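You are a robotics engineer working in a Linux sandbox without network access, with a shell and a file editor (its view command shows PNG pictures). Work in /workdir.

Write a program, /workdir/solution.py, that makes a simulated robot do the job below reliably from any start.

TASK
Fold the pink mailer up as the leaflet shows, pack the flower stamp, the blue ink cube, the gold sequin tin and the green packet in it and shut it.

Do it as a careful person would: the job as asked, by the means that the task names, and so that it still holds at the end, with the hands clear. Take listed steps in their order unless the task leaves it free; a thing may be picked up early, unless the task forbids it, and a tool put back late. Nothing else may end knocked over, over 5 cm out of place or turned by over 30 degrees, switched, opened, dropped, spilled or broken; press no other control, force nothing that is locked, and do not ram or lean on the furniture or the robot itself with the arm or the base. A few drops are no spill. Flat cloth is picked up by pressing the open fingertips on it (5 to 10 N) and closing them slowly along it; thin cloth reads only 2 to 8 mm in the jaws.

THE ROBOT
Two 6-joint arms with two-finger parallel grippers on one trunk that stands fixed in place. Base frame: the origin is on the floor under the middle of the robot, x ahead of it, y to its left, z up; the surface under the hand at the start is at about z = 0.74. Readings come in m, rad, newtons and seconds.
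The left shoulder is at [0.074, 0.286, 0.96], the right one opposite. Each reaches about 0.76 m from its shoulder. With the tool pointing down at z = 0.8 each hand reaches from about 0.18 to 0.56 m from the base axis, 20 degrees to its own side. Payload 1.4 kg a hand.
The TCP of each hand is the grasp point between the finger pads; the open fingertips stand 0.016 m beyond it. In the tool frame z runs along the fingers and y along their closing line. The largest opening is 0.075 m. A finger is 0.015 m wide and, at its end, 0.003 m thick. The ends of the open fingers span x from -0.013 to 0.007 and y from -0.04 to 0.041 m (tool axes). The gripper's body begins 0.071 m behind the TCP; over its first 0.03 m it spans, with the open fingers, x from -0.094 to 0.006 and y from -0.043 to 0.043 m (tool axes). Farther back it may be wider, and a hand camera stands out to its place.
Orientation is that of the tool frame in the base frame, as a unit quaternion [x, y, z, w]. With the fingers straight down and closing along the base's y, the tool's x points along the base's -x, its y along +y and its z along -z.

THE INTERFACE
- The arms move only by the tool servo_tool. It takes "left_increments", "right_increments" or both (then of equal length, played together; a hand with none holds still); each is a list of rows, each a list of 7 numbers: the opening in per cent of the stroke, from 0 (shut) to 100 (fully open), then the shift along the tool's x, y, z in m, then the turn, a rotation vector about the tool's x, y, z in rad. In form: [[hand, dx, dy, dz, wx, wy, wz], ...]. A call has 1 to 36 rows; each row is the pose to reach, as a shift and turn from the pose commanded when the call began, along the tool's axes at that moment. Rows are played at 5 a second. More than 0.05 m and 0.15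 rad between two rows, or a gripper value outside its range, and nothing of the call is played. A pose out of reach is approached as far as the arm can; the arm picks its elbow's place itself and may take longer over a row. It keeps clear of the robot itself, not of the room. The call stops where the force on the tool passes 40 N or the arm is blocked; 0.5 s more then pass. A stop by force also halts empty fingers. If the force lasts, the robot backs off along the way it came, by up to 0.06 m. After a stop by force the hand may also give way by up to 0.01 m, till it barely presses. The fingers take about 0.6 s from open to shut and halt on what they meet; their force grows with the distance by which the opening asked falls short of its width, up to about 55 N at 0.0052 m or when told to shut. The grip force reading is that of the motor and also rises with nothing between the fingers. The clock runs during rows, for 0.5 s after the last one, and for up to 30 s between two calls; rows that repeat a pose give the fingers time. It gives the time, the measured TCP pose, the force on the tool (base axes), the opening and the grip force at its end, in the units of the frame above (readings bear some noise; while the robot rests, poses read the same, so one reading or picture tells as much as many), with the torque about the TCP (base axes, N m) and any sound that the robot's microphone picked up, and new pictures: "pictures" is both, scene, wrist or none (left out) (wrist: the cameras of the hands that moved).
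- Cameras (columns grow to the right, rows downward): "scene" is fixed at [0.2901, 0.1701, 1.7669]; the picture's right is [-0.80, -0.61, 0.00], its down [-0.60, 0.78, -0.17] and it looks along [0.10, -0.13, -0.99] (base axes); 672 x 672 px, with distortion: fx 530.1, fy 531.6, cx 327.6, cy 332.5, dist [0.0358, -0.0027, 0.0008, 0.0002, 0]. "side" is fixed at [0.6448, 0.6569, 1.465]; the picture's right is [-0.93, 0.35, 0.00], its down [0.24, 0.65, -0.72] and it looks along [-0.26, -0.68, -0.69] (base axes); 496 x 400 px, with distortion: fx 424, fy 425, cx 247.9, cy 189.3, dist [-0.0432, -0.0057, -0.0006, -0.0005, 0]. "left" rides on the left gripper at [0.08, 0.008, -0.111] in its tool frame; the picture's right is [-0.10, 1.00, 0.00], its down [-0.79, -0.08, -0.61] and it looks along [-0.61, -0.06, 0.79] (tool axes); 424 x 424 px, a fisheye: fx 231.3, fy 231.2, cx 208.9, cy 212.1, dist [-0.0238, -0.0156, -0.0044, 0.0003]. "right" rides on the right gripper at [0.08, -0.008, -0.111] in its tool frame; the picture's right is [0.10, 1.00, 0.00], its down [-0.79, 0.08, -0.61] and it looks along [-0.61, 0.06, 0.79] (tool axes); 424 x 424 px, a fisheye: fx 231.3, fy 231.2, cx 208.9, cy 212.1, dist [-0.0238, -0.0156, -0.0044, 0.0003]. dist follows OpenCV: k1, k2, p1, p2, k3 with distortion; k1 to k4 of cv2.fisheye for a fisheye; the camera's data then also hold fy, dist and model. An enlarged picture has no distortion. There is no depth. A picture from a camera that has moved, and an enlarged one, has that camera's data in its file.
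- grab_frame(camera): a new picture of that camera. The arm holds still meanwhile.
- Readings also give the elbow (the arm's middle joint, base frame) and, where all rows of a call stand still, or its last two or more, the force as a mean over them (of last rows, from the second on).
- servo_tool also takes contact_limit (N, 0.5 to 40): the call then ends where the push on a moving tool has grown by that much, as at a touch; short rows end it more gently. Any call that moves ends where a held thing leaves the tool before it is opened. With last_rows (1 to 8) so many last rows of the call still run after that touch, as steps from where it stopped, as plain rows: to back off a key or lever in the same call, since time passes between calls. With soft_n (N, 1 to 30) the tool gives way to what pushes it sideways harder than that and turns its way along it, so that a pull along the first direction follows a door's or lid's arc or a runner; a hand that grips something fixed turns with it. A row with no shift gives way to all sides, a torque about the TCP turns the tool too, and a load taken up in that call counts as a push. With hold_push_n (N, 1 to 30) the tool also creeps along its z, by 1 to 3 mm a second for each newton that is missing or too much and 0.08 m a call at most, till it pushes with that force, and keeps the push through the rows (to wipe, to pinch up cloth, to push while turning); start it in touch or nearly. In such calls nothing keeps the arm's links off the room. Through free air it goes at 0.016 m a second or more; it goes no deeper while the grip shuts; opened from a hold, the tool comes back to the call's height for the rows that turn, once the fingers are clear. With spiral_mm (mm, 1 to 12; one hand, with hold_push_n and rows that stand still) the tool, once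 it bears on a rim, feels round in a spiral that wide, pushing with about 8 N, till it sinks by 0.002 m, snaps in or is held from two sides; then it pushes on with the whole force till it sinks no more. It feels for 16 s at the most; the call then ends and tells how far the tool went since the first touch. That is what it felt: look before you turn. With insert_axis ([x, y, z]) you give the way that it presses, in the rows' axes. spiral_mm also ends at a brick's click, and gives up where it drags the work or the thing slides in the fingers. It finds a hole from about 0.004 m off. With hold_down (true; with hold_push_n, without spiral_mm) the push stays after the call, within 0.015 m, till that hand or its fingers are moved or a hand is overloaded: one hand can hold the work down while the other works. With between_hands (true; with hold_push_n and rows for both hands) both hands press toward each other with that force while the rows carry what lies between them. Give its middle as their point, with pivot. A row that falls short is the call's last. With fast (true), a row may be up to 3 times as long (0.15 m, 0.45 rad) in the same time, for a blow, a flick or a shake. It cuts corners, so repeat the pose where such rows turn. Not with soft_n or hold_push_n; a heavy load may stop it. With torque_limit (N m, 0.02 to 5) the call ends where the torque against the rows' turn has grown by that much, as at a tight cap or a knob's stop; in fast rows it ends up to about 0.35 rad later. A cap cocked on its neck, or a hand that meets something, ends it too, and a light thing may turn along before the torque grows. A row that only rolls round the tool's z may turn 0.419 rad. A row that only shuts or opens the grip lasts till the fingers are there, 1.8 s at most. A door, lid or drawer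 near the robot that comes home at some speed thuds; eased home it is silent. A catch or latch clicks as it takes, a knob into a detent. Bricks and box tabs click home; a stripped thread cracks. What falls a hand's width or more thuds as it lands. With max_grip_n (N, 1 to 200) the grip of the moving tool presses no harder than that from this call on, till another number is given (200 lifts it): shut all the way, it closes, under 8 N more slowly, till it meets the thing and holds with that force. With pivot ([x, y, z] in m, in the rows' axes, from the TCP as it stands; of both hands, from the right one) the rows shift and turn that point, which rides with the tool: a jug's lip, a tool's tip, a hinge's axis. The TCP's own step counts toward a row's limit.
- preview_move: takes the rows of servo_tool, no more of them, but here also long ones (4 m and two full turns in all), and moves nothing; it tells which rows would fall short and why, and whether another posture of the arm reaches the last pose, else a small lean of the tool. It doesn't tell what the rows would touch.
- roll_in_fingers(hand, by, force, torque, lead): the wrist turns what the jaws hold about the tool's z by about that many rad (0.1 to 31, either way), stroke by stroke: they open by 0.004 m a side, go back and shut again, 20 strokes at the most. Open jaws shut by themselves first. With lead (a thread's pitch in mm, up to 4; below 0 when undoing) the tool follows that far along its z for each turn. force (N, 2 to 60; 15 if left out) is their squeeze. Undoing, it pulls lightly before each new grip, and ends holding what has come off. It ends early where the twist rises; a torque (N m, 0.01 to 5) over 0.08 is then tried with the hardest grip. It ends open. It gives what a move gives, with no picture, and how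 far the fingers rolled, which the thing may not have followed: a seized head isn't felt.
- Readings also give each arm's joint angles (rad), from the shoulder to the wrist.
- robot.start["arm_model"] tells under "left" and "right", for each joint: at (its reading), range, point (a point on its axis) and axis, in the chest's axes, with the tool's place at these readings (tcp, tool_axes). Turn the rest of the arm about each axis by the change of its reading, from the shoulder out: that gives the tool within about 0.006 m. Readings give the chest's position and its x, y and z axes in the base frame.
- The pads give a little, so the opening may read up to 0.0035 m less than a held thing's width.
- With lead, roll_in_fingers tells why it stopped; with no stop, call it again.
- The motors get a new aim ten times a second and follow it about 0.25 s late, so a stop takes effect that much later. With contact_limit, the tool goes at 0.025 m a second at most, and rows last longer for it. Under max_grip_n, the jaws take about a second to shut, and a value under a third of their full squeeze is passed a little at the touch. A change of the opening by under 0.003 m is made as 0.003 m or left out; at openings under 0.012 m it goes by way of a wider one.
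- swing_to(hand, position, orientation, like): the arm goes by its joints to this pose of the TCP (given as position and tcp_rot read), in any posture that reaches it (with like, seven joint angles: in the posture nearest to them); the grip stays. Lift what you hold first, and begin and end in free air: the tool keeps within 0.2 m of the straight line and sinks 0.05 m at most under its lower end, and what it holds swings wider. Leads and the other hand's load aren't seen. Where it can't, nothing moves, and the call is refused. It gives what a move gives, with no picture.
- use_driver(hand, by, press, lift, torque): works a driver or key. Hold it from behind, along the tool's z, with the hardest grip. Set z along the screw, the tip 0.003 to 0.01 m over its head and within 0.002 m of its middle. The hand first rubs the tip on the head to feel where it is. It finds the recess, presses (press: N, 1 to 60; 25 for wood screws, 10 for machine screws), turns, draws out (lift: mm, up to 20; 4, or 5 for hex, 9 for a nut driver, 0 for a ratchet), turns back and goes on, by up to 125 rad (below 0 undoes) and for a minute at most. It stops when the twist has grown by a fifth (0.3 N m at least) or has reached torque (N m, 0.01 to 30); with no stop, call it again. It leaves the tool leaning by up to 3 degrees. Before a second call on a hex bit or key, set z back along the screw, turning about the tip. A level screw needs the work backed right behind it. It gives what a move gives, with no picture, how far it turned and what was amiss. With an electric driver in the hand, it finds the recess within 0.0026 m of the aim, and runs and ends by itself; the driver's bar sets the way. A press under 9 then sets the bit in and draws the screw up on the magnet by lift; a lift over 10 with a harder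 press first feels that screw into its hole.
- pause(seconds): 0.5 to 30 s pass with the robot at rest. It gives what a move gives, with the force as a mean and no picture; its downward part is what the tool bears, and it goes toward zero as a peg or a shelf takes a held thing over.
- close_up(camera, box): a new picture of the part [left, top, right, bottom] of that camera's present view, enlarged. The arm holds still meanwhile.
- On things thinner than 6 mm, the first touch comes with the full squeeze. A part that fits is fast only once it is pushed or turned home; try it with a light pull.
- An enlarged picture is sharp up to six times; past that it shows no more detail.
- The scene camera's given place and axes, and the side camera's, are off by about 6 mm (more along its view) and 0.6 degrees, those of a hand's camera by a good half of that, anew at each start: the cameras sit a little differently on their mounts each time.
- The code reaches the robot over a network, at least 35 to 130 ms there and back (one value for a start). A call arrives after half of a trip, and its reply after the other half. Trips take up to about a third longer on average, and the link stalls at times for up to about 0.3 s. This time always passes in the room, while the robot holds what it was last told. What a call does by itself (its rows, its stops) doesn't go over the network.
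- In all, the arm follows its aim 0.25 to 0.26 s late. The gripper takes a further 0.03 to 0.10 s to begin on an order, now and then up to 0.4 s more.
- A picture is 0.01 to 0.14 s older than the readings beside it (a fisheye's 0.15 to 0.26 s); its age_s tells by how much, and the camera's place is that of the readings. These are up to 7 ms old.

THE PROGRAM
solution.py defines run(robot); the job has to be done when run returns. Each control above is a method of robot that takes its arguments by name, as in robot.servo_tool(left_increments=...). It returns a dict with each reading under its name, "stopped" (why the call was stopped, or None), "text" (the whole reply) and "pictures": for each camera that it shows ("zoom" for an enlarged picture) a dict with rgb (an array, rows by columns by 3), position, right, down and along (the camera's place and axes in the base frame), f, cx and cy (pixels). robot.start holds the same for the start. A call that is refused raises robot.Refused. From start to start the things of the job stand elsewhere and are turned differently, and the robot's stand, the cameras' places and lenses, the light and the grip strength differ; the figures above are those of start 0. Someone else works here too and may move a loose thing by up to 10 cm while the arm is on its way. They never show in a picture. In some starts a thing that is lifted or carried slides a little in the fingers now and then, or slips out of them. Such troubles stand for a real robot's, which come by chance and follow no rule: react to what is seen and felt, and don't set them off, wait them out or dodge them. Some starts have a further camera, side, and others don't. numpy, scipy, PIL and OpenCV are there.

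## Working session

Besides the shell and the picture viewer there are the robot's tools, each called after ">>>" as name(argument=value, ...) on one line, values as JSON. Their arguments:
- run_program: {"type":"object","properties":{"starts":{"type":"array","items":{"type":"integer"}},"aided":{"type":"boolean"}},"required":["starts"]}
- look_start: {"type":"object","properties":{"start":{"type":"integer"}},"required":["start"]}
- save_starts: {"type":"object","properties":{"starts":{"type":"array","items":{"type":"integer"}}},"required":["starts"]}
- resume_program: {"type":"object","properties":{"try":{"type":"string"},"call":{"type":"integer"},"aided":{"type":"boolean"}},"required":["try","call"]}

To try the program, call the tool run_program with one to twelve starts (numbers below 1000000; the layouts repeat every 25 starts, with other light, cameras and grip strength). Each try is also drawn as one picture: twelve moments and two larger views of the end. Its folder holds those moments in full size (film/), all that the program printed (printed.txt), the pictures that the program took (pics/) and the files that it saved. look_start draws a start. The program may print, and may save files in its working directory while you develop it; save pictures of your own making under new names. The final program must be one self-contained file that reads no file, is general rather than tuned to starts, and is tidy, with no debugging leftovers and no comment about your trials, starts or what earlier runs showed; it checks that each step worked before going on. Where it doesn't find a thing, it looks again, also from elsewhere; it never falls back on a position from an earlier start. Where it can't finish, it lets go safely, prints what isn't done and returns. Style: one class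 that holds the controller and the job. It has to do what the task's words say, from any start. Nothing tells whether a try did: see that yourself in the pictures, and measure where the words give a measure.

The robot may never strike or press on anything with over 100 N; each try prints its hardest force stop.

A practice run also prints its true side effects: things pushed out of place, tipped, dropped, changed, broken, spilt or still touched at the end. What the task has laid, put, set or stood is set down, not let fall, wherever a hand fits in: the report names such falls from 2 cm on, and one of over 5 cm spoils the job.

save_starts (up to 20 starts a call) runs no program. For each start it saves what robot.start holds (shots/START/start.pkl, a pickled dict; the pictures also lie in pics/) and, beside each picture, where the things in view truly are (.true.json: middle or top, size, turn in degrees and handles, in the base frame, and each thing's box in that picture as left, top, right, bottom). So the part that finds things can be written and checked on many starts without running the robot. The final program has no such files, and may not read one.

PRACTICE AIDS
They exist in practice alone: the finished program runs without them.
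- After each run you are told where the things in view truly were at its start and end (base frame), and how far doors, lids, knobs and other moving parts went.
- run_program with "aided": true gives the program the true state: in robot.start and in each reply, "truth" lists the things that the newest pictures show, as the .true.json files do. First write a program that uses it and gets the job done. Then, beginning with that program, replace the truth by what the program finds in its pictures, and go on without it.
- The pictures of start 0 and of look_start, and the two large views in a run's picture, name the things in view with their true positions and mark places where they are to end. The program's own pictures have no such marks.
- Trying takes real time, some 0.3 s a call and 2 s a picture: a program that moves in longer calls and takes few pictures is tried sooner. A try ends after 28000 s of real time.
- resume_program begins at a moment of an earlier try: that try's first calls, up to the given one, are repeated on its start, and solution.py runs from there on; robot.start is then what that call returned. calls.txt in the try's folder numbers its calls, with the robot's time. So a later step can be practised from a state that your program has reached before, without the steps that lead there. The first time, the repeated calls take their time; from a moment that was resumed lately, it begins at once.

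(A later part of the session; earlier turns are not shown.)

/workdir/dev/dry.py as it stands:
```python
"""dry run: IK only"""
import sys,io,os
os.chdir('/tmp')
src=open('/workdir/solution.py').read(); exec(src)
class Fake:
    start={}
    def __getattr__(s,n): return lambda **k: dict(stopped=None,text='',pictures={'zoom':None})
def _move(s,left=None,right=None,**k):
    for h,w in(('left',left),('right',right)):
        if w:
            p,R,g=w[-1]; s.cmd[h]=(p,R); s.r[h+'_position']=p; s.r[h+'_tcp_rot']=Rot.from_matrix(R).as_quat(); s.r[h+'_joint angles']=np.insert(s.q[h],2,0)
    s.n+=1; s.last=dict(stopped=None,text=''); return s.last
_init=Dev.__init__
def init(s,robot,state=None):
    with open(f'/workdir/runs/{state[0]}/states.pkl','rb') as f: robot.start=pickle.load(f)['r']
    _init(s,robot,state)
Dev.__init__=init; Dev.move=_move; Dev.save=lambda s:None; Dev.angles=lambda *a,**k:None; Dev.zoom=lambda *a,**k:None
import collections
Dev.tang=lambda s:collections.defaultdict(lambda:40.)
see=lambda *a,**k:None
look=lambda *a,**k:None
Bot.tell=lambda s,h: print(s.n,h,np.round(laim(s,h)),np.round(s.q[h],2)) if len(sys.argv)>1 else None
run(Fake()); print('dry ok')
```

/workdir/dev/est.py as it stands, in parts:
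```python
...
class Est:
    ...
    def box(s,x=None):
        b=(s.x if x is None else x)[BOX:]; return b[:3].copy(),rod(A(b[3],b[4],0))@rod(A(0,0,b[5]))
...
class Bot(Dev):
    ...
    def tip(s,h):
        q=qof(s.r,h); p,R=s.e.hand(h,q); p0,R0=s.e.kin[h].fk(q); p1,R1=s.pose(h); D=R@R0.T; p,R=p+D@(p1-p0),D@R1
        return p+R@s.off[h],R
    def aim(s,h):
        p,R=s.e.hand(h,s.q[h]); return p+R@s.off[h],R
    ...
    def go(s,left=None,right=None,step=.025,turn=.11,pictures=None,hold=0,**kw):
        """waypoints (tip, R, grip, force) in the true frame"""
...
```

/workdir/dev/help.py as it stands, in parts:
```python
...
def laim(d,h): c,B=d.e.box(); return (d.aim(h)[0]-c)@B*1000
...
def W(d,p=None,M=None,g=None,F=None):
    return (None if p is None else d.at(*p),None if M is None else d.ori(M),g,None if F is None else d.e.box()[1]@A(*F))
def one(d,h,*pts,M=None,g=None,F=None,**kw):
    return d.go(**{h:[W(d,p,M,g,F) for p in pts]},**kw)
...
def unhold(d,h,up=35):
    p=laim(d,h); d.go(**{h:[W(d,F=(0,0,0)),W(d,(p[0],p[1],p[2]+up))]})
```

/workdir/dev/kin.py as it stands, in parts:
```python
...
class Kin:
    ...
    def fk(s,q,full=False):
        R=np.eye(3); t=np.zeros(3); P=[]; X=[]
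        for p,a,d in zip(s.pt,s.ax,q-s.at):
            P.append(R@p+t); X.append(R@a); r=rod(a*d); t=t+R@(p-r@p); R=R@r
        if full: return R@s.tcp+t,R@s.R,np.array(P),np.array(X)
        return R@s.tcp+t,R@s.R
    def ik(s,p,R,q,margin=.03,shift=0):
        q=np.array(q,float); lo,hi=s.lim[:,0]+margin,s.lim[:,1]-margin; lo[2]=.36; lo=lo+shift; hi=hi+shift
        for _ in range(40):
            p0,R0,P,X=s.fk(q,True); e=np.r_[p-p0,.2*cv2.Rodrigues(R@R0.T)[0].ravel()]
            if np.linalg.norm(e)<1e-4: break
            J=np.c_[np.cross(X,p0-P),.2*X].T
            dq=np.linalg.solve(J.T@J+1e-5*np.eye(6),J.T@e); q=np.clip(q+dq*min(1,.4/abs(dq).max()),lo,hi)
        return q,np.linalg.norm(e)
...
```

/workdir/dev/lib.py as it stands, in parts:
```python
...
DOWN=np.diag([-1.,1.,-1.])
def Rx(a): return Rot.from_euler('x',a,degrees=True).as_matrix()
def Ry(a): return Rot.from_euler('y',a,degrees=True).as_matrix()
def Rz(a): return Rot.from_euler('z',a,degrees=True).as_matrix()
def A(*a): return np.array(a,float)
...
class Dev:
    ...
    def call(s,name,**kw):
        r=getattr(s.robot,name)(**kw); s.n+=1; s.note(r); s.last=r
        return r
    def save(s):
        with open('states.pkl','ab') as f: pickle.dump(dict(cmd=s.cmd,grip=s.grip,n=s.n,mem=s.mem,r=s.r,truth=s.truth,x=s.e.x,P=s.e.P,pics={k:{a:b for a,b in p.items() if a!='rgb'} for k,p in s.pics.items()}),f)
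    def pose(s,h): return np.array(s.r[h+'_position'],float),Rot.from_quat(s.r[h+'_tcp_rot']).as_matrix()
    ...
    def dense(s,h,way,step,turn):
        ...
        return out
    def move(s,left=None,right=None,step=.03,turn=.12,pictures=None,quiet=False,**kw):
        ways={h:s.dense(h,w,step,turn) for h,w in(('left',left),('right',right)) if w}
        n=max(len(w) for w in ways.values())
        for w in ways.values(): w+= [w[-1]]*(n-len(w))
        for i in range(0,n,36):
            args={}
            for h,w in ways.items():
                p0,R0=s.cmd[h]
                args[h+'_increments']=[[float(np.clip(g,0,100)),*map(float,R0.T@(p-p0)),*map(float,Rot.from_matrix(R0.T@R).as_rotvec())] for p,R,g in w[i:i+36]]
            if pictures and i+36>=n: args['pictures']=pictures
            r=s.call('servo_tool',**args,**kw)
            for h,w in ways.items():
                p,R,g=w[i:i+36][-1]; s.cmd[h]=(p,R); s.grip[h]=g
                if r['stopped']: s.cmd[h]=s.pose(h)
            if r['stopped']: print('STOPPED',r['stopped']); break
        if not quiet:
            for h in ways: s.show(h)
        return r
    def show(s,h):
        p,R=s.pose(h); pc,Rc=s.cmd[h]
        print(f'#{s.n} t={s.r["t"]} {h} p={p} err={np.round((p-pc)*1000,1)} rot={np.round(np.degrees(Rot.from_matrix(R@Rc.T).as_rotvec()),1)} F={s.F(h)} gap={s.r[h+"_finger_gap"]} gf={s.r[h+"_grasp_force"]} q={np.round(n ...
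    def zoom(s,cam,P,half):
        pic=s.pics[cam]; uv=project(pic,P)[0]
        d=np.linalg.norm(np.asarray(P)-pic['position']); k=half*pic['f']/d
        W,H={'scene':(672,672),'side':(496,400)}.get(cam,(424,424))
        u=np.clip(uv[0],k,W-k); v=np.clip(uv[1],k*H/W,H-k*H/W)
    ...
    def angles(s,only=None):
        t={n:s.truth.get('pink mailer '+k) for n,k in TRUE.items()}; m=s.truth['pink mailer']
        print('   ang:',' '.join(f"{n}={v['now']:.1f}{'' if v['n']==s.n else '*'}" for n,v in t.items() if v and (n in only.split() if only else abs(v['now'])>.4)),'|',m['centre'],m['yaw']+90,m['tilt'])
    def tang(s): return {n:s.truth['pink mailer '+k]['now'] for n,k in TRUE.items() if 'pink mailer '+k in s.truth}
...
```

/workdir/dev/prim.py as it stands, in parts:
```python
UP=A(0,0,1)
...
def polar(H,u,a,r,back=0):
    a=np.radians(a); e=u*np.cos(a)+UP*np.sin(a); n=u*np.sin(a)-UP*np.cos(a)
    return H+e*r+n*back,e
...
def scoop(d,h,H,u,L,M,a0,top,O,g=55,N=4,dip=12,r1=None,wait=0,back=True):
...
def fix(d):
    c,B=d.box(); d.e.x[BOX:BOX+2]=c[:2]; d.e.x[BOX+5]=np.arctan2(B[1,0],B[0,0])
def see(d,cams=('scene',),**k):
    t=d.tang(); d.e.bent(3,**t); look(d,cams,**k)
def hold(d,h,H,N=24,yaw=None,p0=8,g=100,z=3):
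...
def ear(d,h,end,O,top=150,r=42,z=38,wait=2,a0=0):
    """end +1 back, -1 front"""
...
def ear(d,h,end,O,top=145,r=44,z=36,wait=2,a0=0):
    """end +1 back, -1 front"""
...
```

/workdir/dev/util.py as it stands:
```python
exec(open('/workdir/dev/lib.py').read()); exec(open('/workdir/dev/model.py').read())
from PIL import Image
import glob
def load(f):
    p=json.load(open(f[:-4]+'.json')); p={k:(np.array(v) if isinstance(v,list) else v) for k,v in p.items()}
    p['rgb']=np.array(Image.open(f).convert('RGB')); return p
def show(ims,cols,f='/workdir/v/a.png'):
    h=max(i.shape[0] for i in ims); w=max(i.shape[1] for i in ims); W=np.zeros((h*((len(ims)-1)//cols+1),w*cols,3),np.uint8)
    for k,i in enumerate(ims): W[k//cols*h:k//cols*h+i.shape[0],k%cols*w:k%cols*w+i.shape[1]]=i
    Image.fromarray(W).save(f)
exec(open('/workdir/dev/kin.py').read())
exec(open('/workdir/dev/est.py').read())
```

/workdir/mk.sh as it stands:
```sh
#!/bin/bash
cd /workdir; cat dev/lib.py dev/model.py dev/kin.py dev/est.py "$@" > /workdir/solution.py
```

```bash
cd /workdir; python3 - <<'EOF'
s=open('dev/lib.py').read()
old=s[s.index("    def move(s,left"):s.index("    def show(s,h)")]
new='''    def move(s,left=None,right=None,step=.03,turn=.12,pictures=None,quiet=False,**kw):
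        import re
        ways={h:s.dense(h,w,step,turn) for h,w in(('left',left),('right',right)) if w}
        n=max(len(w) for w in ways.values())
        for w in ways.values(): w+= [w[-1]]*(n-len(w))
        for i in range(0,n,36):
            args={}
            for h,w in ways.items():
                p0,R0=s.cmd[h]
                args[h+'_increments']=[[float(np.clip(g,0,100)),*map(float,R0.T@(p-p0)),*map(float,Rot.from_matrix(R0.T@R).as_rotvec())] for p,R,g in w[i:i+36]]
            if pictures and i+36>=n: args['pictures']=pictures
            r=s.call('servo_tool',**args,**kw)
            if r['stopped']:
                print('STOPPED',r['stopped'][:90])
                k=i+int(re.search(r'row (\\d+)',r['stopped']).group(1))-1
                rest={h:ways[h][k:] if h in ways else [(*s.cmd[h],s.grip[h])] for h in s.cmd}
                for h in s.cmd: s.cmd[h]=s.pose(h); s.grip[h]=rest[h][0][2]
                if 'left the tool' in r['stopped']: return s.move(**rest,step=step,turn=turn,pictures=pictures,quiet=quiet,**kw)
                break
            for h,w in ways.items():
                p,R,g=w[i:i+36][-1]; s.cmd[h]=(p,R); s.grip[h]=g
        if not quiet:
            for h in ways: s.show(h)
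        return r
'''
open('dev/lib.py','w').write(s.replace(old,new))
EOF
cat > dev/e33.py <<'EOF'
def settle(d,h,n=2,lim=9):
    for k in range(n):
        e=(d.aim(h)[0]-d.tip(h)[0])*A(1,1,0); F=d.force[h]+e*260; F*=min(1,lim/np.linalg.norm(F))
        d.go(**{h:[(None,None,None,F)]},hold=1,pictures='wrist')
def run(robot):
    d=Bot(robot,('049_start12',54)); O='front back lid wingL wingR fearL bearL fearR bearR'; h='left'
    d.go(left=[W(d,g=40)],hold=2,max_grip_n=200); p=laim(d,h)
    d.go(left=[W(d,p+A(-5,50,15))],pictures='wrist'); d.angles(O)
    unhold(d,'right',50)
    d.go(left=[W(d,(-40,150,140),Rx(-25)@Ry(-18)@Rz(-90),55)],right=[W(d,(0,-75,80),Rz(90)@Ry(-35),60)],pictures='both')
    fix(d); see(d,('left','right','scene'))
    hold(d,'right',(32,-60),yaw=90,p0=35,N=27,g=60)
    M=Rx(-25)@Ry(-18)@Rz(-90); H=A(-61.5,65,1.5)
    scoop(d,h,H,-X,62.8,M,d.tang()['front'],138,O,N=2,r1=52,back=False)
    settle(d,h); d.angles(O)
    d.go(left=[W(d,polar(H,-X,a,52,4)[0],F=(0,0,0)) for a in np.linspace(138,62,8)]+[W(d,polar(H,-X,60,80,14)[0]+UP*10)],step=.015,pictures='wrist',hold=1); d.angles(O)
    unhold(d,'right',90)
    d.go(left=[W(d,(-60,190,130)),W(d,(90,200,150),Rx(-30)@Ry(-10),0)],right=[W(d,(0,-205,60),Rz(90)@Ry(-30),100)],pictures='both'); d.angles(O)
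    fix(d); see(d,('left','right','scene'))
    hold(d,'right',(0,-212),yaw=90,p0=30,N=27)
    d.off[h]=A(0,0,.016); a0=d.tang()['back']-18
    Mf=lambda a:Rx(np.interp(a,(90,140),(-50,-25)))@Ry(-5)
    def w(a): return W(d,polar(A(61.5,np.interp(a,(60,95),(66,50)),1.5),X,a,np.interp(a,(50,110,140),(120,100,85)),3)[0],Mf(a))
    P=polar(A(61.5,66,1.5),X,a0,120)[0]
    one(d,h,P+A(0,110,30),P+A(0,90,10),M=Mf(0)); one(d,h,P,step=.012)
    for lo,hi in((a0,90),(90,140)):
        d.go(left=[w(a) for a in np.linspace(lo,hi,7)[1:]],step=.015,pictures='wrist'); d.angles(O)
    d.go(left=[w(a) for a in np.linspace(140,70,8)[1:]],step=.02); one(d,h,(110,220,120),pictures='both'); d.angles(O)
    see(d,('left','right','scene'))
    ear(d,h,1,O,wait=0); ear(d,h,-1,O,wait=0)
    unhold(d,'right',90)
    d.go(left=[W(d,(-20,150,120)),W(d,(0,205,60),Rz(-90)@Ry(-30),100)],right=[W(d,(20,-210,110))],pictures='both'); d.angles(O)
    see(d,('left','right','scene'))
    hold(d,'left',(0,212),yaw=-90,p0=30,N=27)
    h='right'
    ear(d,h,1,O,wait=0); ear(d,h,-1,O,a0=25,wait=0)
    unhold(d,'left',90); d.go(left=[W(d,(0,212,110))],right=[W(d,(-20,-150,130))],pictures='both'); d.angles(O)
    d.save()
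EOF
./mk.sh dev/help.py dev/prim.py dev/e33.py; sed -i 's/^see=lambda/fix=lambda d:None\nsee=lambda/' dev/dry.py; python3 dev/dry.py | tail -8
```

```text
   posture right 0
   posture right 0<string>:602: RuntimeWarning: divide by zero encountered in scalar divide
Traceback (most recent call last):
  File "/workdir/dev/dry.py", line 24, in <module>
    run(Fake()); print('dry ok')
    ~~~^^^^^^^^
  File "<string>", line 629, in run
  File "<string>", line 567, in ear
  File "<string>", line 363, in go
RuntimeError: left unreachable [0.2895 0.2454 0.766 ] 0.004535267556661171 [0.3261 0.2467 2.4198 0.602  1.911  2.0295]
```

```bash
cd /workdir; cat >> dev/prim.py <<'EOF'
def settle(d,h,n=2,lim=9):
    for k in range(n):
        e=(d.aim(h)[0]-d.tip(h)[0])*A(1,1,0); F=d.force[h]+e*260; F*=min(1,lim/(np.linalg.norm(F)+1e-9))
        d.go(**{h:[(None,None,None,F)]},hold=1,pictures='wrist')
def drag(d,x,y,hd,pts={'left':(0,150),'right':(0,-150)},N=5):
    c0,B0=d.e.box(); h0=np.degrees(np.arctan2(B0[1,0],B0[0,0]))
    M={'left':Rx(-10),'right':Rx(20)@Ry(-12)}
    for h in pts: d.off[h]=A(0,0,.016)
    def pose(h,t,z,F=0):
        c=c0+(A(x,y,c0[2])-c0)*t; B=Rz(h0+(hd-h0)*t); return (c+B@A(*pts[h],z)/1000,B@M[h]@DOWN,0,A(0,0,-F))
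    d.go(**{h:[pose(h,0,70),pose(h,0,12)] for h in pts})
    d.go(**{h:[pose(h,0,3),pose(h,0,3,N)] for h in pts},step=.005,hold=1)
    d.go(**{h:[pose(h,1,3,N)] for h in pts},step=.012,turn=.05,hold=2)
    d.go(**{h:[pose(h,1,3),pose(h,1,90)] for h in pts},pictures='both')
    d.e.x[BOX:BOX+2]=x,y; d.e.x[BOX+5]=np.radians(hd); d.angles('front back')
EOF
python3 - <<'EOF'
s=open('/workdir/dev/e33.py').read()
s=s[s.index('def run'):]
s=s.replace("""    d.go(left=[W(d,(-60,190,130)),W(d,(90,200,150),Rx(-30)@Ry(-10),0)],right=[W(d,(0,-205,60),Rz(90)@Ry(-30),100)],pictures='both'); d.angles(O)
    fix(d); see(d,('left','right','scene'))
""","""    d.go(left=[W(d,(-60,170,130))],right=[W(d,(0,-150,100))],pictures='both'); fix(d)
    drag(d,.40,.12,3); fix(d); see(d,('left','right','scene'))
    d.go(left=[W(d,(90,220,150),Rx(-30)@Ry(-10),0)],right=[W(d,(0,-205,60),Rz(90)@Ry(-30),100)]); d.angles(O)
""")
open('/workdir/dev/e33.py','w').write(s)
EOF
sed -i 's/lambda:40\./lambda:60./' dev/dry.py; ./mk.sh dev/help.py dev/prim.py dev/e33.py;  python3 dev/dry.py | tail -8
```

```text
   posture right 0
   posture right 0
   posture left 0
dry ok
```

>>> resume_program(try="049_start12", call=54, aided=true)

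```text
start 12: the program crashed; ended at 165 s after 24 calls; force stops 0; side effects: swap box right inner is still touched; picture: runs/050_start12/film.png
truly, at the start (base frame, m): pink mailer middle [0.445, 0.045, 0.741], turned -89.0 degrees; flower stamp middle [0.395, -0.292, 0.757], turned -95.0 degrees; pink mailer inside top [0.449, 0.045, 0.743], turned -89.0 degrees; blue ink cube middle [0.467, -0.305, 0.757], turned -109.0 degrees; gold sequin tin middle [0.54, -0.319, 0.757], turned -101.0 degrees; green packet middle [0.611, -0.332, 0.757], turned -97.0 degrees; pink mailer front wall middle [0.353, 0.043, 0.741], turned to 0.0 degrees (shut 90.0, open 0.0); pink mailer right front ear middle [0.357, -0.08, 0.741], turned to -0.0 degrees (shut 90.0, open 0.0); pink mailer left front ear middle [0.351, 0.165, 0.741], turned to -0.0 degrees (shut 90.0, open 0.0); pink mailer right outer wall middle [0.449, -0.085, 0.741], turned to 0.0 degrees (shut 90.0, open 0.0); pink mailer left outer wall middle [0.442, 0.175, 0.741], turned to 0.0 degrees (shut 90.0, open 0.0); swap goods board middle [0.503, -0.312, 0.744], turned -101.0 degrees; pink mailer right inner wall middle [0.45, -0.154, 0.741], turned to 0.0 degrees (shut 90.0, open 0.0); pink mailer right wall top middle [0.449, -0.12, 0.741], turned to 0.0 degrees (shut 90.0, open 0.0); pink mailer left wall top middle [0.441, 0.21, 0.741], turned to 0.0 degrees (shut 90.0, open 0.0); pink mailer left inner wall middle [0.441, 0.244, 0.741], turned to 0.0 degrees (shut 90.0, open 0.0)
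truly, at the end (base frame, m): pink mailer middle [0.412, 0.115, 0.742], turned -82.0 degrees; flower stamp middle [0.395, -0.292, 0.757], turned -95.0 degrees; pink mailer inside top [0.416, 0.115, 0.743], turned -82.0 degrees; blue ink cube middle [0.467, -0.305, 0.757], turned -109.0 degrees; gold sequin tin middle [0.54, -0.319, 0.757], turned -101.0 degrees; green packet middle [0.611, -0.332, 0.757], turned -97.0 degrees; pink mailer right inner wall middle [0.439, -0.083, 0.741], turned to 0.0 degrees (shut 90.0, open 0.0); pink mailer right wall top middle [0.434, -0.049, 0.741], turned to 0.0 degrees (shut 90.0, open 0.0); pink mailer right outer wall middle [0.43, -0.014, 0.741], turned to -0.0 degrees (shut 90.0, open 0.0); pink mailer right front ear middle [0.357, -0.016, 0.77], turned to -0.0 degrees (shut 90.0, open 0.0); pink mailer right back ear middle [0.514, 0.005, 0.758], turned to 0.3 degrees (shut 90.0, open 0.0); pink mailer left lid wing middle [0.555, 0.244, 0.817], turned to 21.5 degrees (shut 90.0, open 0.0); pink mailer left back ear middle [0.481, 0.248, 0.758], turned to 0.1 degrees (shut 90.0, open 0.0); pink mailer left inner wall middle [0.385, 0.312, 0.742], turned to -0.0 degrees (shut 90.0, open 0.0); pink mailer left wall top middle [0.389, 0.278, 0.742], turned to 0.5 degrees (shut 90.0, open 0.0); pink mailer right lid wing middle [0.59, 0.028, 0.81], turned to 0.6 degrees (shut 90.0, open 0.0)
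truly, parts that move: pink mailer front wall turns from 90 (shut) to 0 (open) degrees: 0 at the start, 0 to 132.1 on the way, 69.7 at the end; pink mailer right front ear turns from 90 (shut) to 0 (open) degrees: -0 at the start, -0 to 0.2 on the way, -0 at the end; pink mailer left front ear turns from 90 (shut) to 0 (open) degrees: -0 at the start, -0.1 to -0 on the way, -0.1 at the end; pink mailer right outer wall turns from 90 (shut) to 0 (open) degrees: 0 at the start, 0 to 1.9 on the way, -0 at the end; pink mailer left outer wall turns from 90 (shut) to 0 (open) degrees: 0 at the start, -0.1 to 1.1 on the way, 0 at the end; pink mailer right inner wall turns from 90 (shut) to 0 (open) degrees: 0 at the start, 0 to 0.1 on the way, 0 at the end; pink mailer right wall top turns from 90 (shut) to 0 (open) degrees: 0 at the start, 0 to 0.5 on the way, 0 at the end; pink mailer left wall top turns from 90 (shut) to 0 (open) degrees: 0 at the start, 0 to 0.5 on the way, 0.5 at the end
 gap=44.8
#70 t=151.6 l tip=[ -2.3 150.2   9.5] err=[-2.3  0.2 -2.5] rot=0.3 F=[-0.5 -0.6  1.1] gap=0.0
#70 t=151.6 r tip=[  -0.8 -150.    10.9] err=[-0.8 -0.  -1.1] rot=0.2 F=[-0.5  0.1  0.7] gap=0.0
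#71 t=153.1 l tip=[ -2.9 149.7   1.2] err=[-2.9 -0.3 -1.8] rot=0.2 F=[ 1.9  1.2 13.4] gap=0.0
#71 t=153.1 r tip=[  -2.2 -149.2    1.8] err=[-2.2  0.8 -1.2] rot=0.6 F=[-1.5 -2.  10.7] gap=0.0
#72 t=154.9 l tip=[ -0.6 161.6   1.2] err=[-6.9 -6.5 -1.8] rot=2.1 F=[-0.2 -1.9  9.1] gap=0.0
#72 t=154.9 r tip=[ -19.  -137.     2.9] err=[21.7 -8.8 -0.1] rot=5.7 F=[ 4.  -4.2  9.4] gap=0.0
#73 t=156.7 l tip=[  5.3 167.5  88.7] err=[-0.9 -0.7 -1.3] rot=0.5 F=[ 0.5 -0.4 -0.1] gap=0.0
#73 t=156.7 r tip=[ -40.8 -129.7   87.8] err=[-0.1 -1.5 -2.2] rot=0.6 F=[ 0.8  0.5 -0.4] gap=0.0
   ang: front=69.7* back=34.9* | [0.412, 0.115, 0.742] 8.0 0
   look [(466, 309), (546, 324), (472, 314)] [0.4126 0.1153 0.74  ] 7.66
#74 t=160.7 l tip=[ 88.7 222.6 147.6] err=[-1.3  2.6 -2.4] rot=0.2 F=[-0.6  0.3 -0.1] gap=0.0
#74 t=160.7 r tip=[   0.9 -205.1   59. ] err=[ 0.9 -0.1 -1. ] rot=0.3 F=[-1.  -0.6 -0.4] gap=75.0
   ang: front=69.7* back=34.9* lid=0.4* fearL=-0.1* bearL=0.1 wingL=21.5 fearR=-0.0 bearR=0.3 wingR=0.6 | [0.412, 0.115, 0.742] 8.0 0
   posture right 0
#75 t=161.7 r tip=[   1.8 -211.5   10.4] err=[ 1.8  0.5 -0.6] rot=0.4 F=[-1.2  0.2  0.1] gap=75.0
#76 t=163.2 r tip=[  -0.7 -212.5   -0.1] err=[-0.7 -0.5 -3.1] rot=0.1 F=[ 3.1 -1.  14.1] gap=75.0
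#77 t=164.2 r tip=[  -4.8 -213.7   -2.8] err=[-4.8 -1.7 -5.8] rot=0.7 F=[ 3.9 -0.2 22.2] gap=75.0
#78 t=165.0 r tip=[  -5.8 -213.9   -3.6] err=[-5.7 -1.9 -6.6] rot=0.8 F=[ 4.6 -2.1 26.9] gap=74.8
Traceback (most recent call last):
  File "solution.py", line 636, in run
    one(d,h,P+A(0,110,30),P+A(0,90,10),M=Mf(0)); one(d,h,P,step=.012)
    ~~~^^^^^^^^^^^^^^^^^^^^^^^^^^^^^^^^^^^^^^^^
  File "solution.py", line 415, in one
    return d.go(**{h:[W(d,p,M,g,F) for p in pts]},**kw)
           ~~~~^^^^^^^^^^^^^^^^^^^^^^^^^^^^^^^^^^^^^^^^
  File "solution.py", line 363, in go
    if e>.002: raise RuntimeError(f'{h} unreachable {p} {e} {q}')
               ^^^^^^^^^^^^^^^^^^^^^^^^^^^^^^^^^^^^^^^^^^^^^^^^^^
RuntimeError: left unreachable [0.5639 0.3133 0.8064] 0.010266833090826396 [-0.2826  1.4442  0.3601  1.4105  0.752  -0.1016]
```

```bash
cd /workdir; head -34 runs/050_start12/printed.txt | cut -c1-150
```

```text
#55 t=120.2 l tip=[133.2 111.3 118.6] err=[-1.2  1.8 -4.3] rot=1.2 F=[-0.1  0.5 -0.6] gap=29.7
#56 t=121.4 l tip=[128.8 158.  134.1] err=[-0.6 -1.5 -3.7] rot=0.3 F=[ 0.2  0.5 -1.1] gap=29.4
   ang: front=32.4 back=35.5 lid=1.9* fearL=0.0 bearL=0.2 wingL=21.7 fearR=0.2 bearR=0.3 wingR=0.6* | [0.417, 0.101, 0.741] 14.0 0
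#57 t=123.2 r tip=[-21.6 -45.9  51.2] err=[ 0.4 -0.9 -1.8] rot=0.5 F=[ 0.7  0.9 -1.5] gap=75.0
#58 t=126.2 l tip=[-41.8 148.5 136.4] err=[-1.8 -1.5 -3.6] rot=0.3 F=[1.5 0.  1.8] gap=41.4
#58 t=126.2 r tip=[  0.1 -74.   78. ] err=[ 0.1  1.  -2. ] rot=0.6 F=[-1.2 -0.7 -0.3] gap=44.8
   look [(444, 317), (318, 266), (477, 329)] [0.4173 0.102  0.74  ] 13.43
   posture right 0
#59 t=128.1 r tip=[ 30.9 -60.9  10.1] err=[-1.1 -0.9 -0.9] rot=0.4 F=[-0.4 -1.   0.2] gap=44.8
#60 t=129.8 r tip=[ 28.2 -60.5  -0.1] err=[-3.8 -0.5 -3.1] rot=0.8 F=[-2.2 -1.7 16.5] gap=44.8
#61 t=130.8 r tip=[ 24.9 -62.   -3.8] err=[-7.1 -2.  -6.8] rot=1.4 F=[-3.1 -1.7 24.9] gap=44.8
#62 t=133.2 l tip=[-128.6   65.1   19.4] err=[-1.6  0.1 -2.5] rot=0.4 F=[ 0.9 -0.2  0.9] gap=41.4
#63 t=134.4 l tip=[-112.1   65.1   20.3] err=[-1.1  0.1 -1.6] rot=0.4 F=[-0.8  0.1  0.1] gap=41.4
#64 t=138.4 l tip=[-40.7  67.   32.1] err=[-15.2   1.9  -7.1] rot=3.7 F=[-3.7  1.9  4.2] gap=41.7
   ang: front=122.0 back=35.4 lid=0.5* fearL=0.0 bearL=0.2 wingL=21.7* fearR=0.2 bearR=0.3 wingR=0.6* | [0.418, 0.102, 0.741] 14.0 0
#65 t=139.3 l tip=[-21.9  64.3  39.3] err=[ 3.6 -0.8  0.2] rot=0.3 F=[-4.1  1.2  1.4] gap=41.7
#66 t=140.3 l tip=[-20.6  63.3  39.7] err=[ 4.9 -1.7  0.6] rot=0.7 F=[-4.5  2.   1.5] gap=41.7
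   ang: front=132.1 back=34.9 lid=0.5* fearL=-0.1 bearL=0.2 wingL=21.7* fearR=-0.0 bearR=0.3 wingR=0.6* | [0.421, 0.104, 0.741] 12.0 0
#67 t=143.3 l tip=[-115.4   63.6   71.5] err=[-1.8 -1.4 -2.2] rot=0.4 F=[ 0.5 -0.8  0.1] gap=41.4
   ang: front=69.7 back=34.9 lid=0.5* fearL=-0.1 bearL=0.2* wingL=21.7* fearR=-0.0 bearR=0.3 wingR=0.6 | [0.421, 0.104, 0.741] 12.0 0
#68 t=145.5 r tip=[ 32.6 -59.4  86.3] err=[ 0.7  0.6 -6.7] rot=0.6 F=[ 1.5  0.3 -0.1] gap=44.8
#69 t=147.3 l tip=[-59.2 169.6 127.1] err=[ 0.8 -0.4 -2.9] rot=0.4 F=[-0.  -0.1 -1.3] gap=41.4
#69 t=147.3 r tip=[   0.9 -149.7   95.3] err=[ 0.9  0.3 -4.7] rot=0.7 F=[ 0.9 -0.2 -0.3] gap=44.8
#70 t=151.6 l tip=[ -2.3 150.2   9.5] err=[-2.3  0.2 -2.5] rot=0.3 F=[-0.5 -0.6  1.1] gap=0.0
#70 t=151.6 r tip=[  -0.8 -150.    10.9] err=[-0.8 -0.  -1.1] rot=0.2 F=[-0.5  0.1  0.7] gap=0.0
#71 t=153.1 l tip=[ -2.9 149.7   1.2] err=[-2.9 -0.3 -1.8] rot=0.2 F=[ 1.9  1.2 13.4] gap=0.0
#71 t=153.1 r tip=[  -2.2 -149.2    1.8] err=[-2.2  0.8 -1.2] rot=0.6 F=[-1.5 -2.  10.7] gap=0.0
#72 t=154.9 l tip=[ -0.6 161.6   1.2] err=[-6.9 -6.5 -1.8] rot=2.1 F=[-0.2 -1.9  9.1] gap=0.0
#72 t=154.9 r tip=[ -19.  -137.     2.9] err=[21.7 -8.8 -0.1] rot=5.7 F=[ 4.  -4.2  9.4] gap=0.0
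#73 t=156.7 l tip=[  5.3 167.5  88.7] err=[-0.9 -0.7 -1.3] rot=0.5 F=[ 0.5 -0.4 -0.1] gap=0.0
#73 t=156.7 r tip=[ -40.8 -129.7   87.8] err=[-0.1 -1.5 -2.2] rot=0.6 F=[ 0.8  0.5 -0.4] gap=0.0
   ang: front=69.7* back=34.9* | [0.412, 0.115, 0.742] 8.0 0
   look [(466, 309), (546, 324), (472, 314)] [0.4126 0.1153 0.74  ] 7.66
#74 t=160.7 l tip=[ 88.7 222.6 147.6] err=[-1.3  2.6 -2.4] rot=0.2 F=[-0.6  0.3 -0.1] gap=0.0
```

```bash
cd /workdir; cat >> dev/prim.py <<'EOF'
def start(d,O):
    h='left'; P0=12
    M=Rx(-50)@Ry(-P0); n=Rx(-50)@Y; d.off[h]=A(.006,0,.016)
    def w(y,z,gap): return W(d,A(202,y,z)-n*gap/2,M,gap/.75)
    d.go(left=[w(160,40,28),w(152,5,28)]); d.go(left=[w(120,5,28)],step=.01)
    G=A(202,87.4,1.5)+Rx(38)@A(0,28,0)
    d.go(left=[W(d,G,M,12),W(d,G,M,0)],hold=6,step=.008,max_grip_n=14,pictures='wrist'); d.angles(O); print(d.r['left_grasp_force'])
    unhold(d,'right',50)
    H=(-95,-15); MR=Rx(25)@Rz(90)
    d.go(right=[W(d,(*H,40),MR,50),W(d,(*H,11))]); d.go(right=[W(d,(*H,3)),W(d,F=(0,0,-12))],step=.005)
    def at(a,b): return W(d,A(-61.5,0,1.5)+Ry(-a)@(A(123,0,0)+Ry(-b)@(G-A(61.5,0,1.5))),Ry(-a-b)@M)
    d.go(left=[at(a,min(5,a/6)) for a in np.linspace(0,70,12)[1:]],step=.02,pictures='wrist'); d.angles(O)
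    d.go(left=[at(a,5) for a in(60,50,40,32)],step=.03); unhold(d,'right',50)
    d.go(left=[at(a,5) for a in(20,10,0)],right=[W(d,(-40,-60,70),Rz(25)@Ry(-28),100)],step=.02,pictures='both'); d.angles(O)
    fix(d)
    hold(d,'right',(-22,-45),yaw=25,p0=28); d.angles(O)
    def lid(b):
        wing=np.interp(b,(10,90),(38,2)); T=Ry(-b)@Rx(wing-38)
        return W(d,A(61.5,0,1.5)+Ry(-b)@(A(0,87.4,0)+Rx(wing-38)@(G-A(61.5,87.4,1.5))),T@M@Ry(np.interp(b,(5,90),(0,P0+40))))
    d.go(left=[lid(b) for b in range(10,81,10)],step=.02,pictures='wrist'); d.angles(O)
    unhold(d,'right',60); d.go(right=[W(d,(-20,-150,90),Rz(60)@Ry(-30)),W(d,(0,-205,60),Rz(90)@Ry(-30))],pictures='both'); d.angles(O)
    hold(d,'right',(0,-212),yaw=90,p0=30,N=27)
    d.go(left=[lid(b) for b in range(90,141,10)],step=.02,pictures='wrist',hold=1); d.angles(O)
    d.go(left=[lid(b) for b in range(130,79,-10)],step=.02,pictures='wrist'); d.angles(O)
    d.go(left=[W(d,g=50)],hold=2,max_grip_n=200); p=laim(d,h)
    d.go(left=[W(d,p+A(0,55,40))],pictures='both'); d.angles(O)
def front(d,O):
    h='left'
    unhold(d,'right',90)
    d.go(left=[W(d,(-40,170,140),Rx(-25)@Ry(-18)@Rz(-90),55)],right=[W(d,(10,-100,110),Rz(90)@Ry(-35),10)],pictures='both')
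    fix(d); see(d,('left','right','scene'))
    hold(d,'right',(14,-60),yaw=90,p0=35,N=27,g=10)
    M=Rx(-25)@Ry(-18)@Rz(-90); H=A(-61.5,65,1.5)
    scoop(d,h,H,-X,62.8,M,d.tang()['front'],138,O,N=2,r1=52,back=False)
    settle(d,h,2); d.angles(O)
    d.go(left=[W(d,polar(H,-X,a,52,4)[0],F=(0,0,0)) for a in np.linspace(138,62,8)]+[W(d,polar(H,-X,60,80,14)[0]+UP*10)],step=.015,pictures='wrist',hold=1); d.angles(O)
    unhold(d,'right',90)
    d.go(left=[W(d,(-60,190,130))],right=[W(d,(0,-205,90))],pictures='both'); fix(d); d.angles(O)
EOF
cat > dev/e34.py <<'EOF'
def run(robot):
    d=Bot(robot,('032_start12',38)); O='front back lid wingL outerL outerR'
    start(d,O); front(d,O); d.save()
EOF
./mk.sh dev/help.py dev/prim.py dev/e34.py;  python3 dev/dry.py v | grep -v right | tail -22
```

```text
39 left [202. 143.  16.] [-0.22  1.3   0.82  0.83  0.74  0.09]
40 left [202. 111.  16.] [-0.16  1.26  0.92  0.7   0.76  0.18]
41 left [202. 109.  19.] [-0.16  1.25  0.92  0.7   0.76  0.19]
45.6
45 left [  0. 109. 257.] [-0.26 -0.27  2.87 -1.11  0.61  0.29]
46 left [145. 109. 165.] [-0.18  0.43  2.   -0.2   0.71  0.2 ]
48 left [200. 109.  31.] [-0.16  1.14  1.11  0.54  0.75  0.19]
55 left [ 83. 115. 140.] [-0.13  0.57  1.57  1.    0.66 -1.34]Traceback (most recent call last):
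  File "/workdir/dev/dry.py", line 24, in <module>
    run(Fake()); print('dry ok')
    ~~~^^^^^^^^
  File "<string>", line 655, in run
  File "<string>", line 637, in start
  File "<string>", line 363, in go
RuntimeError: left unreachable [0.346  0.2278 0.8398] 0.006901968511059667 [-0.1027 -0.0705  3.0255 -0.6996  0.7471 -1.4338]
```

```bash
cd /workdir; cat > /tmp/scan.py <<'EOF'
exec(open('/workdir/dev/util.py').read())
st=pickle.load(open('/workdir/shots/12/start.pkl','rb'))
K=Kin(st['arm_model']['left'],np.array(st['chest position'])); print(K.lim)
for cx,cy,hd in[(.35,.1,0),(.35,.15,-10),(.40,.12,4),(.40,.15,0),(.40,.12,14),(.43,.12,0)]:
  B=Rz(hd); c=A(cx,cy,.74); print(cx,cy,hd)
  for phi in(15,25,35,45,60):
    q=A(-.13,.57,1.57,1,.66,-1.34); best=0
    for b in range(80,141,5):
        R=B@Ry(-b)@Rx(-88)@Ry(phi)@DOWN; p=c+B@(A(61.5,0,1.5)+Ry(-b)@A(140,115,0))/1000-R@A(.006,0,.016)
        q1,e=K.ik(p,R,q)
        if e>.001:
            if b>95: break
            continue
        q=q1; best=b
    print('  ',phi,best,np.round(q,2),np.round(K.fk(q,True)[2][3],3))
EOF
python3 /tmp/scan.py
```

```text
[[-2.5831  3.0194]
 [-1.5359  2.0595]
 [ 0.0349  3.0543]
 [-1.5359  1.5359]
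 [ 0.0349  3.1067]
 [-2.0595  2.0595]]
0.35 0.1 0
   15 0 [-0.13  0.57  1.57  1.    0.66 -1.34] [0.458 0.352 1.101]
   25 105 [-0.21  0.27  2.17  0.83  0.41 -1.99] [0.348 0.361 1.067]
   35 135 [-0.24 -0.13  2.98 -0.23  0.46 -1.87] [0.171 0.327 1.005]
   45 130 [-0.05 -0.36  2.95 -0.14  0.75 -1.58] [0.167 0.306 1.03 ]
   60 130 [ 0.26 -0.5   2.96 -0.12  1.22 -1.33] [0.151 0.276 1.039]
0.35 0.15 -10
   15 0 [-0.13  0.57  1.57  1.    0.66 -1.34] [0.458 0.352 1.101]
   25 0 [-0.13  0.57  1.57  1.    0.66 -1.34] [0.458 0.352 1.101]
   35 0 [-0.13  0.57  1.57  1.    0.66 -1.34] [0.458 0.352 1.101]
   45 100 [-0.16  0.36  1.84  1.09  0.77 -2.  ] [0.402 0.356 1.114]
   60 140 [-0.31 -0.25  3.02 -0.22  0.71 -1.99] [0.155 0.33  1.009]
0.4 0.12 4
   15 0 [-0.13  0.57  1.57  1.    0.66 -1.34] [0.458 0.352 1.101]
   25 120 [-0.29  0.2   2.4   0.43  0.36 -2.02] [0.301 0.371 1.04 ]
   35 140 [-0.26  0.13  2.98 -0.68  0.47 -1.76] [0.178 0.331 0.978]
   45 135 [-0.1  -0.12  2.96 -0.5   0.76 -1.55] [0.177 0.312 1.006]
   60 135 [ 0.18 -0.26  2.98 -0.46  1.24 -1.35] [0.165 0.281 1.016]
0.4 0.15 0
   15 0 [-0.13  0.57  1.57  1.    0.66 -1.34] [0.458 0.352 1.101]
   25 0 [-0.13  0.57  1.57  1.    0.66 -1.34] [0.458 0.352 1.101]
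   35 110 [-0.28  0.3   2.06  0.81  0.56 -2.01] [0.361 0.386 1.082]
   45 140 [-0.34  0.03  2.91 -0.39  0.55 -1.92] [0.188 0.345 0.996]
   60 135 [-0.07 -0.22  2.92 -0.33  1.   -1.59] [0.181 0.309 1.022]
0.4 0.12 14
   15 140 [-0.37  0.41  2.98 -0.84  0.17 -1.86] [0.175 0.345 0.95 ]
   25 130 [-0.26  0.01  2.96 -0.58  0.43 -1.51] [0.181 0.332 0.993]
   35 130 [-0.11 -0.18  3.   -0.55  0.71 -1.36] [0.166 0.312 1.006]
   45 130 [ 0.07 -0.33  3.   -0.44  1.02 -1.25] [0.159 0.293 1.018]
   60 130 [ 0.35 -0.36  2.92 -0.27  1.48 -1.09] [0.165 0.262 1.036]
0.43 0.12 0
   15 0 [-0.13  0.57  1.57  1.    0.66 -1.34] [0.458 0.352 1.101]
   25 105 [-0.22  0.54  1.76  0.98  0.42 -2.01] [0.429 0.381 1.067]
   35 140 [-0.26  0.23  2.76 -0.45  0.43 -1.89] [0.23  0.345 0.983]
   45 140 [-0.14  0.13  2.88 -0.68  0.68 -1.66] [0.204 0.321 0.986]
   60 140 [ 0.09  0.02  2.96 -0.75  1.12 -1.46] [0.184 0.288 0.993]
```

```bash
cd /workdir; sed -i 's/(0,P0+40)/(0,P0+52)/; s/for b in range(90,141,10)/for b in (90,100,110,120,130,134)/; s/A(202,/A(196,/g' dev/prim.py; ./mk.sh dev/help.py dev/prim.py dev/e34.py;  python3 dev/dry.py v | grep -v right | tail -12
```

```text
65 left [ 82. 115. 135.] [-0.06  0.58  1.51  1.04  0.84 -1.28]
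66 left [ 82. 115. 135.] [-0.06  0.58  1.51  1.04  0.84 -1.28]
67 left [ 82. 170. 175.] [-0.2   0.59  1.33  1.34  0.85 -1.47]
69 left [-40. 170. 140.] [ 0.02 -0.26  2.42  0.58  1.25 -1.28]
76 left [-106.   65.   43.] [ 0.55 -0.03  2.71 -0.07  1.49 -0.78]
77 left [-90.  65.  43.] [ 0.51  0.02  2.66 -0.06  1.47 -0.82]
78 left [-25.  65.  39.] [ 0.38  0.22  2.43 -0.02  1.4  -0.94]
79 left [-25.  65.  39.] [ 0.38  0.22  2.43 -0.02  1.4  -0.94]
80 left [-25.  65.  39.] [ 0.38  0.22  2.43 -0.02  1.4  -0.94]
81 left [-114.   65.   74.] [ 0.57 -0.18  2.67  0.13  1.5  -0.76]
83 left [-60. 190. 130.] [-0.09 -0.25  2.43  0.6   1.21 -1.38]
dry ok
```

>>> resume_program(try="032_start12", call=38, aided=true)

```text
start 12: the program ran to its end; ended at 159 s after 37 calls; force stops 0; side effects: none; picture: runs/051_start12/film.png
truly, at the start (base frame, m): pink mailer middle [0.445, 0.045, 0.741], turned -89.0 degrees; flower stamp middle [0.395, -0.292, 0.757], turned -95.0 degrees; pink mailer inside top [0.449, 0.045, 0.743], turned -89.0 degrees; blue ink cube middle [0.467, -0.305, 0.757], turned -109.0 degrees; gold sequin tin middle [0.54, -0.319, 0.757], turned -101.0 degrees; green packet middle [0.611, -0.332, 0.757], turned -97.0 degrees; pink mailer front wall middle [0.353, 0.043, 0.741], turned to 0.0 degrees (shut 90.0, open 0.0); pink mailer right front ear middle [0.357, -0.08, 0.741], turned to -0.0 degrees (shut 90.0, open 0.0); pink mailer left front ear middle [0.351, 0.165, 0.741], turned to -0.0 degrees (shut 90.0, open 0.0); pink mailer right outer wall middle [0.449, -0.085, 0.741], turned to 0.0 degrees (shut 90.0, open 0.0); pink mailer left outer wall middle [0.442, 0.175, 0.741], turned to 0.0 degrees (shut 90.0, open 0.0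); swap goods board middle [0.503, -0.312, 0.744], turned -101.0 degrees; pink mailer right inner wall middle [0.45, -0.154, 0.741], turned to 0.0 degrees (shut 90.0, open 0.0); pink mailer right wall top middle [0.449, -0.12, 0.741], turned to 0.0 degrees (shut 90.0, open 0.0); pink mailer left wall top middle [0.441, 0.21, 0.741], turned to 0.0 degrees (shut 90.0, open 0.0); pink mailer left inner wall middle [0.441, 0.244, 0.741], turned to 0.0 degrees (shut 90.0, open 0.0)
truly, at the end (base frame, m): pink mailer middle [0.396, 0.117, 0.741], turned -93.0 degrees; flower stamp middle [0.395, -0.292, 0.757], turned -95.0 degrees; pink mailer inside top [0.4, 0.117, 0.743], turned -93.0 degrees; blue ink cube middle [0.467, -0.305, 0.757], turned -109.0 degrees; gold sequin tin middle [0.54, -0.319, 0.757], turned -101.0 degrees; green packet middle [0.611, -0.332, 0.757], turned -97.0 degrees; pink mailer right inner wall middle [0.385, -0.082, 0.742], turned to 0.3 degrees (shut 90.0, open 0.0); pink mailer right wall top middle [0.387, -0.047, 0.742], turned to -0.3 degrees (shut 90.0, open 0.0); pink mailer right outer wall middle [0.389, -0.012, 0.742], turned to 0.1 degrees (shut 90.0, open 0.0); pink mailer left front ear middle [0.329, 0.243, 0.77], turned to -0.1 degrees (shut 90.0, open 0.0); pink mailer right back ear middle [0.469, -0.009, 0.765], turned to -0.9 degrees (shut 90.0, open 0.0); pink mailer right front ear middle [0.317, -0.001, 0.77], turned to -0.0 degrees (shut 90.0, open 0.0); pink mailer right lid wing middle [0.525, 0.0, 0.841], turned to 0.6 degrees (shut 90.0, open 0.0); pink mailer left inner wall middle [0.406, 0.316, 0.742], turned to -0.0 degrees (shut 90.0, open 0.0); pink mailer left wall top middle [0.404, 0.282, 0.742], turned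 to -0.1 degrees (shut 90.0, open 0.0); pink mailer left outer wall middle [0.402, 0.247, 0.742], turned to 0.1 degrees (shut 90.0, open 0.0)
truly, parts that move: pink mailer front wall turns from 90 (shut) to 0 (open) degrees: 0 at the start, 0 to 132.1 on the way, 68.3 at the end; pink mailer right front ear turns from 90 (shut) to 0 (open) degrees: -0 at the start, -0 to 0.5 on the way, -0 at the end; pink mailer left front ear turns from 90 (shut) to 0 (open) degrees: -0 at the start, -0.1 to -0 on the way, -0.1 at the end; pink mailer right outer wall turns from 90 (shut) to 0 (open) degrees: 0 at the start, -2.5 to 1.6 on the way, 0.1 at the end; pink mailer left outer wall turns from 90 (shut) to 0 (open) degrees: 0 at the start, -0.1 to 0.6 on the way, 0.1 at the end; pink mailer right inner wall turns from 90 (shut) to 0 (open) degrees: 0 at the start, 0 to 2.2 on the way, 0.3 at the end; pink mailer right wall top turns from 90 (shut) to 0 (open) degrees: 0 at the start, -0.4 to 1.6 on the way, -0.3 at the end; pink mailer left wall top turns from 90 (shut) to 0 (open) degrees: 0 at the start, -0.1 to 0 on the way, -0.1 at the end
 lid=9.3* outerL=0.6 wingL=9.0 outerR=1.0 | [0.386, 0.115, 0.743] 3.0 1
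#60 t=130.5 l tip=[ 76.2 116.1 128.6] err=[-5.6  0.9 -5.9] rot=1.3 F=[-1.9 -0.6 -2.1] gap=2.8
   ang: front=32.8* back=68.4* lid=4.4 outerL=0.6* wingL=12.3 outerR=-1.4 | [0.386, 0.115, 0.747] 2.0 2
#61 t=131.9 l tip=[ 79.2 115.7 130.3] err=[-2.5  0.5 -4.2] rot=0.9 F=[-0.9 -0.5 -1. ] gap=37.8
#62 t=133.1 l tip=[ 81.6 169.9 170.9] err=[-0.2 -0.3 -3.6] rot=0.5 F=[-1.9 -0.2  0.2] gap=37.8
   ang: front=32.8* back=68.4* lid=1.6* outerL=0.6* wingL=20.3 outerR=-0.1 | [0.386, 0.115, 0.742] 2.0 0
#63 t=135.5 r tip=[   0.1 -211.3   90. ] err=[ 0.1  0.7 -3. ] rot=0.4 F=[-0.5 -0.6 -0.2] gap=75.0
#64 t=137.3 l tip=[-40.8 169.8 135.3] err=[-0.8 -0.2 -4.7] rot=0.1 F=[0.6 0.4 0.8] gap=40.9
#64 t=137.3 r tip=[  9.1 -97.2 108.1] err=[-0.9  2.8 -1.9] rot=0.3 F=[-1.  -0.3  0.6] gap=6.7
   look [(442, 309), (384, 334), (460, 315)] [0.3861 0.1153 0.74  ] 1.88
   posture right 0
#65 t=139.1 r tip=[ 13.9 -59.8   9.9] err=[-0.1  0.2 -1.1] rot=0.4 F=[ 0.2 -0.6 -0.2] gap=6.7
#66 t=140.7 r tip=[ 11.3 -61.9  -0.4] err=[-2.7 -1.9 -3.4] rot=0.5 F=[-1.  -2.1 16.6] gap=6.7
#67 t=141.7 r tip=[  8.2 -64.7  -3.6] err=[-5.8 -4.7 -6.6] rot=1.0 F=[-0.2 -2.3 26.2] gap=6.7
#68 t=144.1 l tip=[-126.9   63.5   20.1] err=[-0.1 -1.5 -2.1] rot=0.3 F=[-0.4 -0.5  1.1] gap=40.9
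#69 t=145.2 l tip=[-112.2   65.2   18. ] err=[-1.4  0.1 -4.1] rot=0.4 F=[-0.7  0.3  1.2] gap=40.9
#70 t=149.2 l tip=[-45.7  65.9  31.6] err=[-20.2   0.9  -7.6] rot=4.5 F=[-4.7  1.5  4.1] gap=40.9
   ang: front=116.6 back=55.6 lid=0.9* outerL=0.0 wingL=20.3* outerR=0.1 | [0.386, 0.115, 0.741] 2.0 0
#71 t=150.4 l tip=[-8.7 61.9 44.9] err=[16.8 -3.1  5.7] rot=2.9 F=[-5.2  0.8  0.8] gap=40.9
#72 t=151.6 l tip=[-20.   63.5  39.9] err=[ 5.5 -1.5  0.7] rot=1.3 F=[-0.5 -0.3  2.5] gap=40.9
   ang: front=126.4 back=52.9 lid=0.9* outerL=0.1 wingL=20.3* outerR=0.1 | [0.396, 0.117, 0.741] -3.0 0
#73 t=154.6 l tip=[-114.2   64.9   70.8] err=[-0.6 -0.1 -3. ] rot=0.4 F=[-0.4  0.3  0. ] gap=40.9
   ang: front=68.3 back=52.9 lid=0.5 outerL=0.1* wingL=20.3* outerR=0.1 | [0.396, 0.117, 0.741] -3.0 0
#74 t=156.8 r tip=[ 12.6 -59.6  89.9] err=[-1.4  0.4 -3.1] rot=0.3 F=[ 0.3  0.9 -1. ] gap=6.7
#75 t=158.5 l tip=[-62.  189.  127.1] err=[-2.  -1.  -2.9] rot=0.2 F=[-1.3 -0.8 -0.3] gap=40.9
#75 t=158.5 r tip=[   0.4 -202.1   88.3] err=[ 0.4  2.9 -1.7] rot=0.3 F=[1.1 0.8 0.1] gap=6.7
   ang: front=68.3* back=52.9* lid=0.5* outerL=0.1 wingL=20.3* outerR=0.1 | [0.396, 0.117, 0.741] -3.0 0
```

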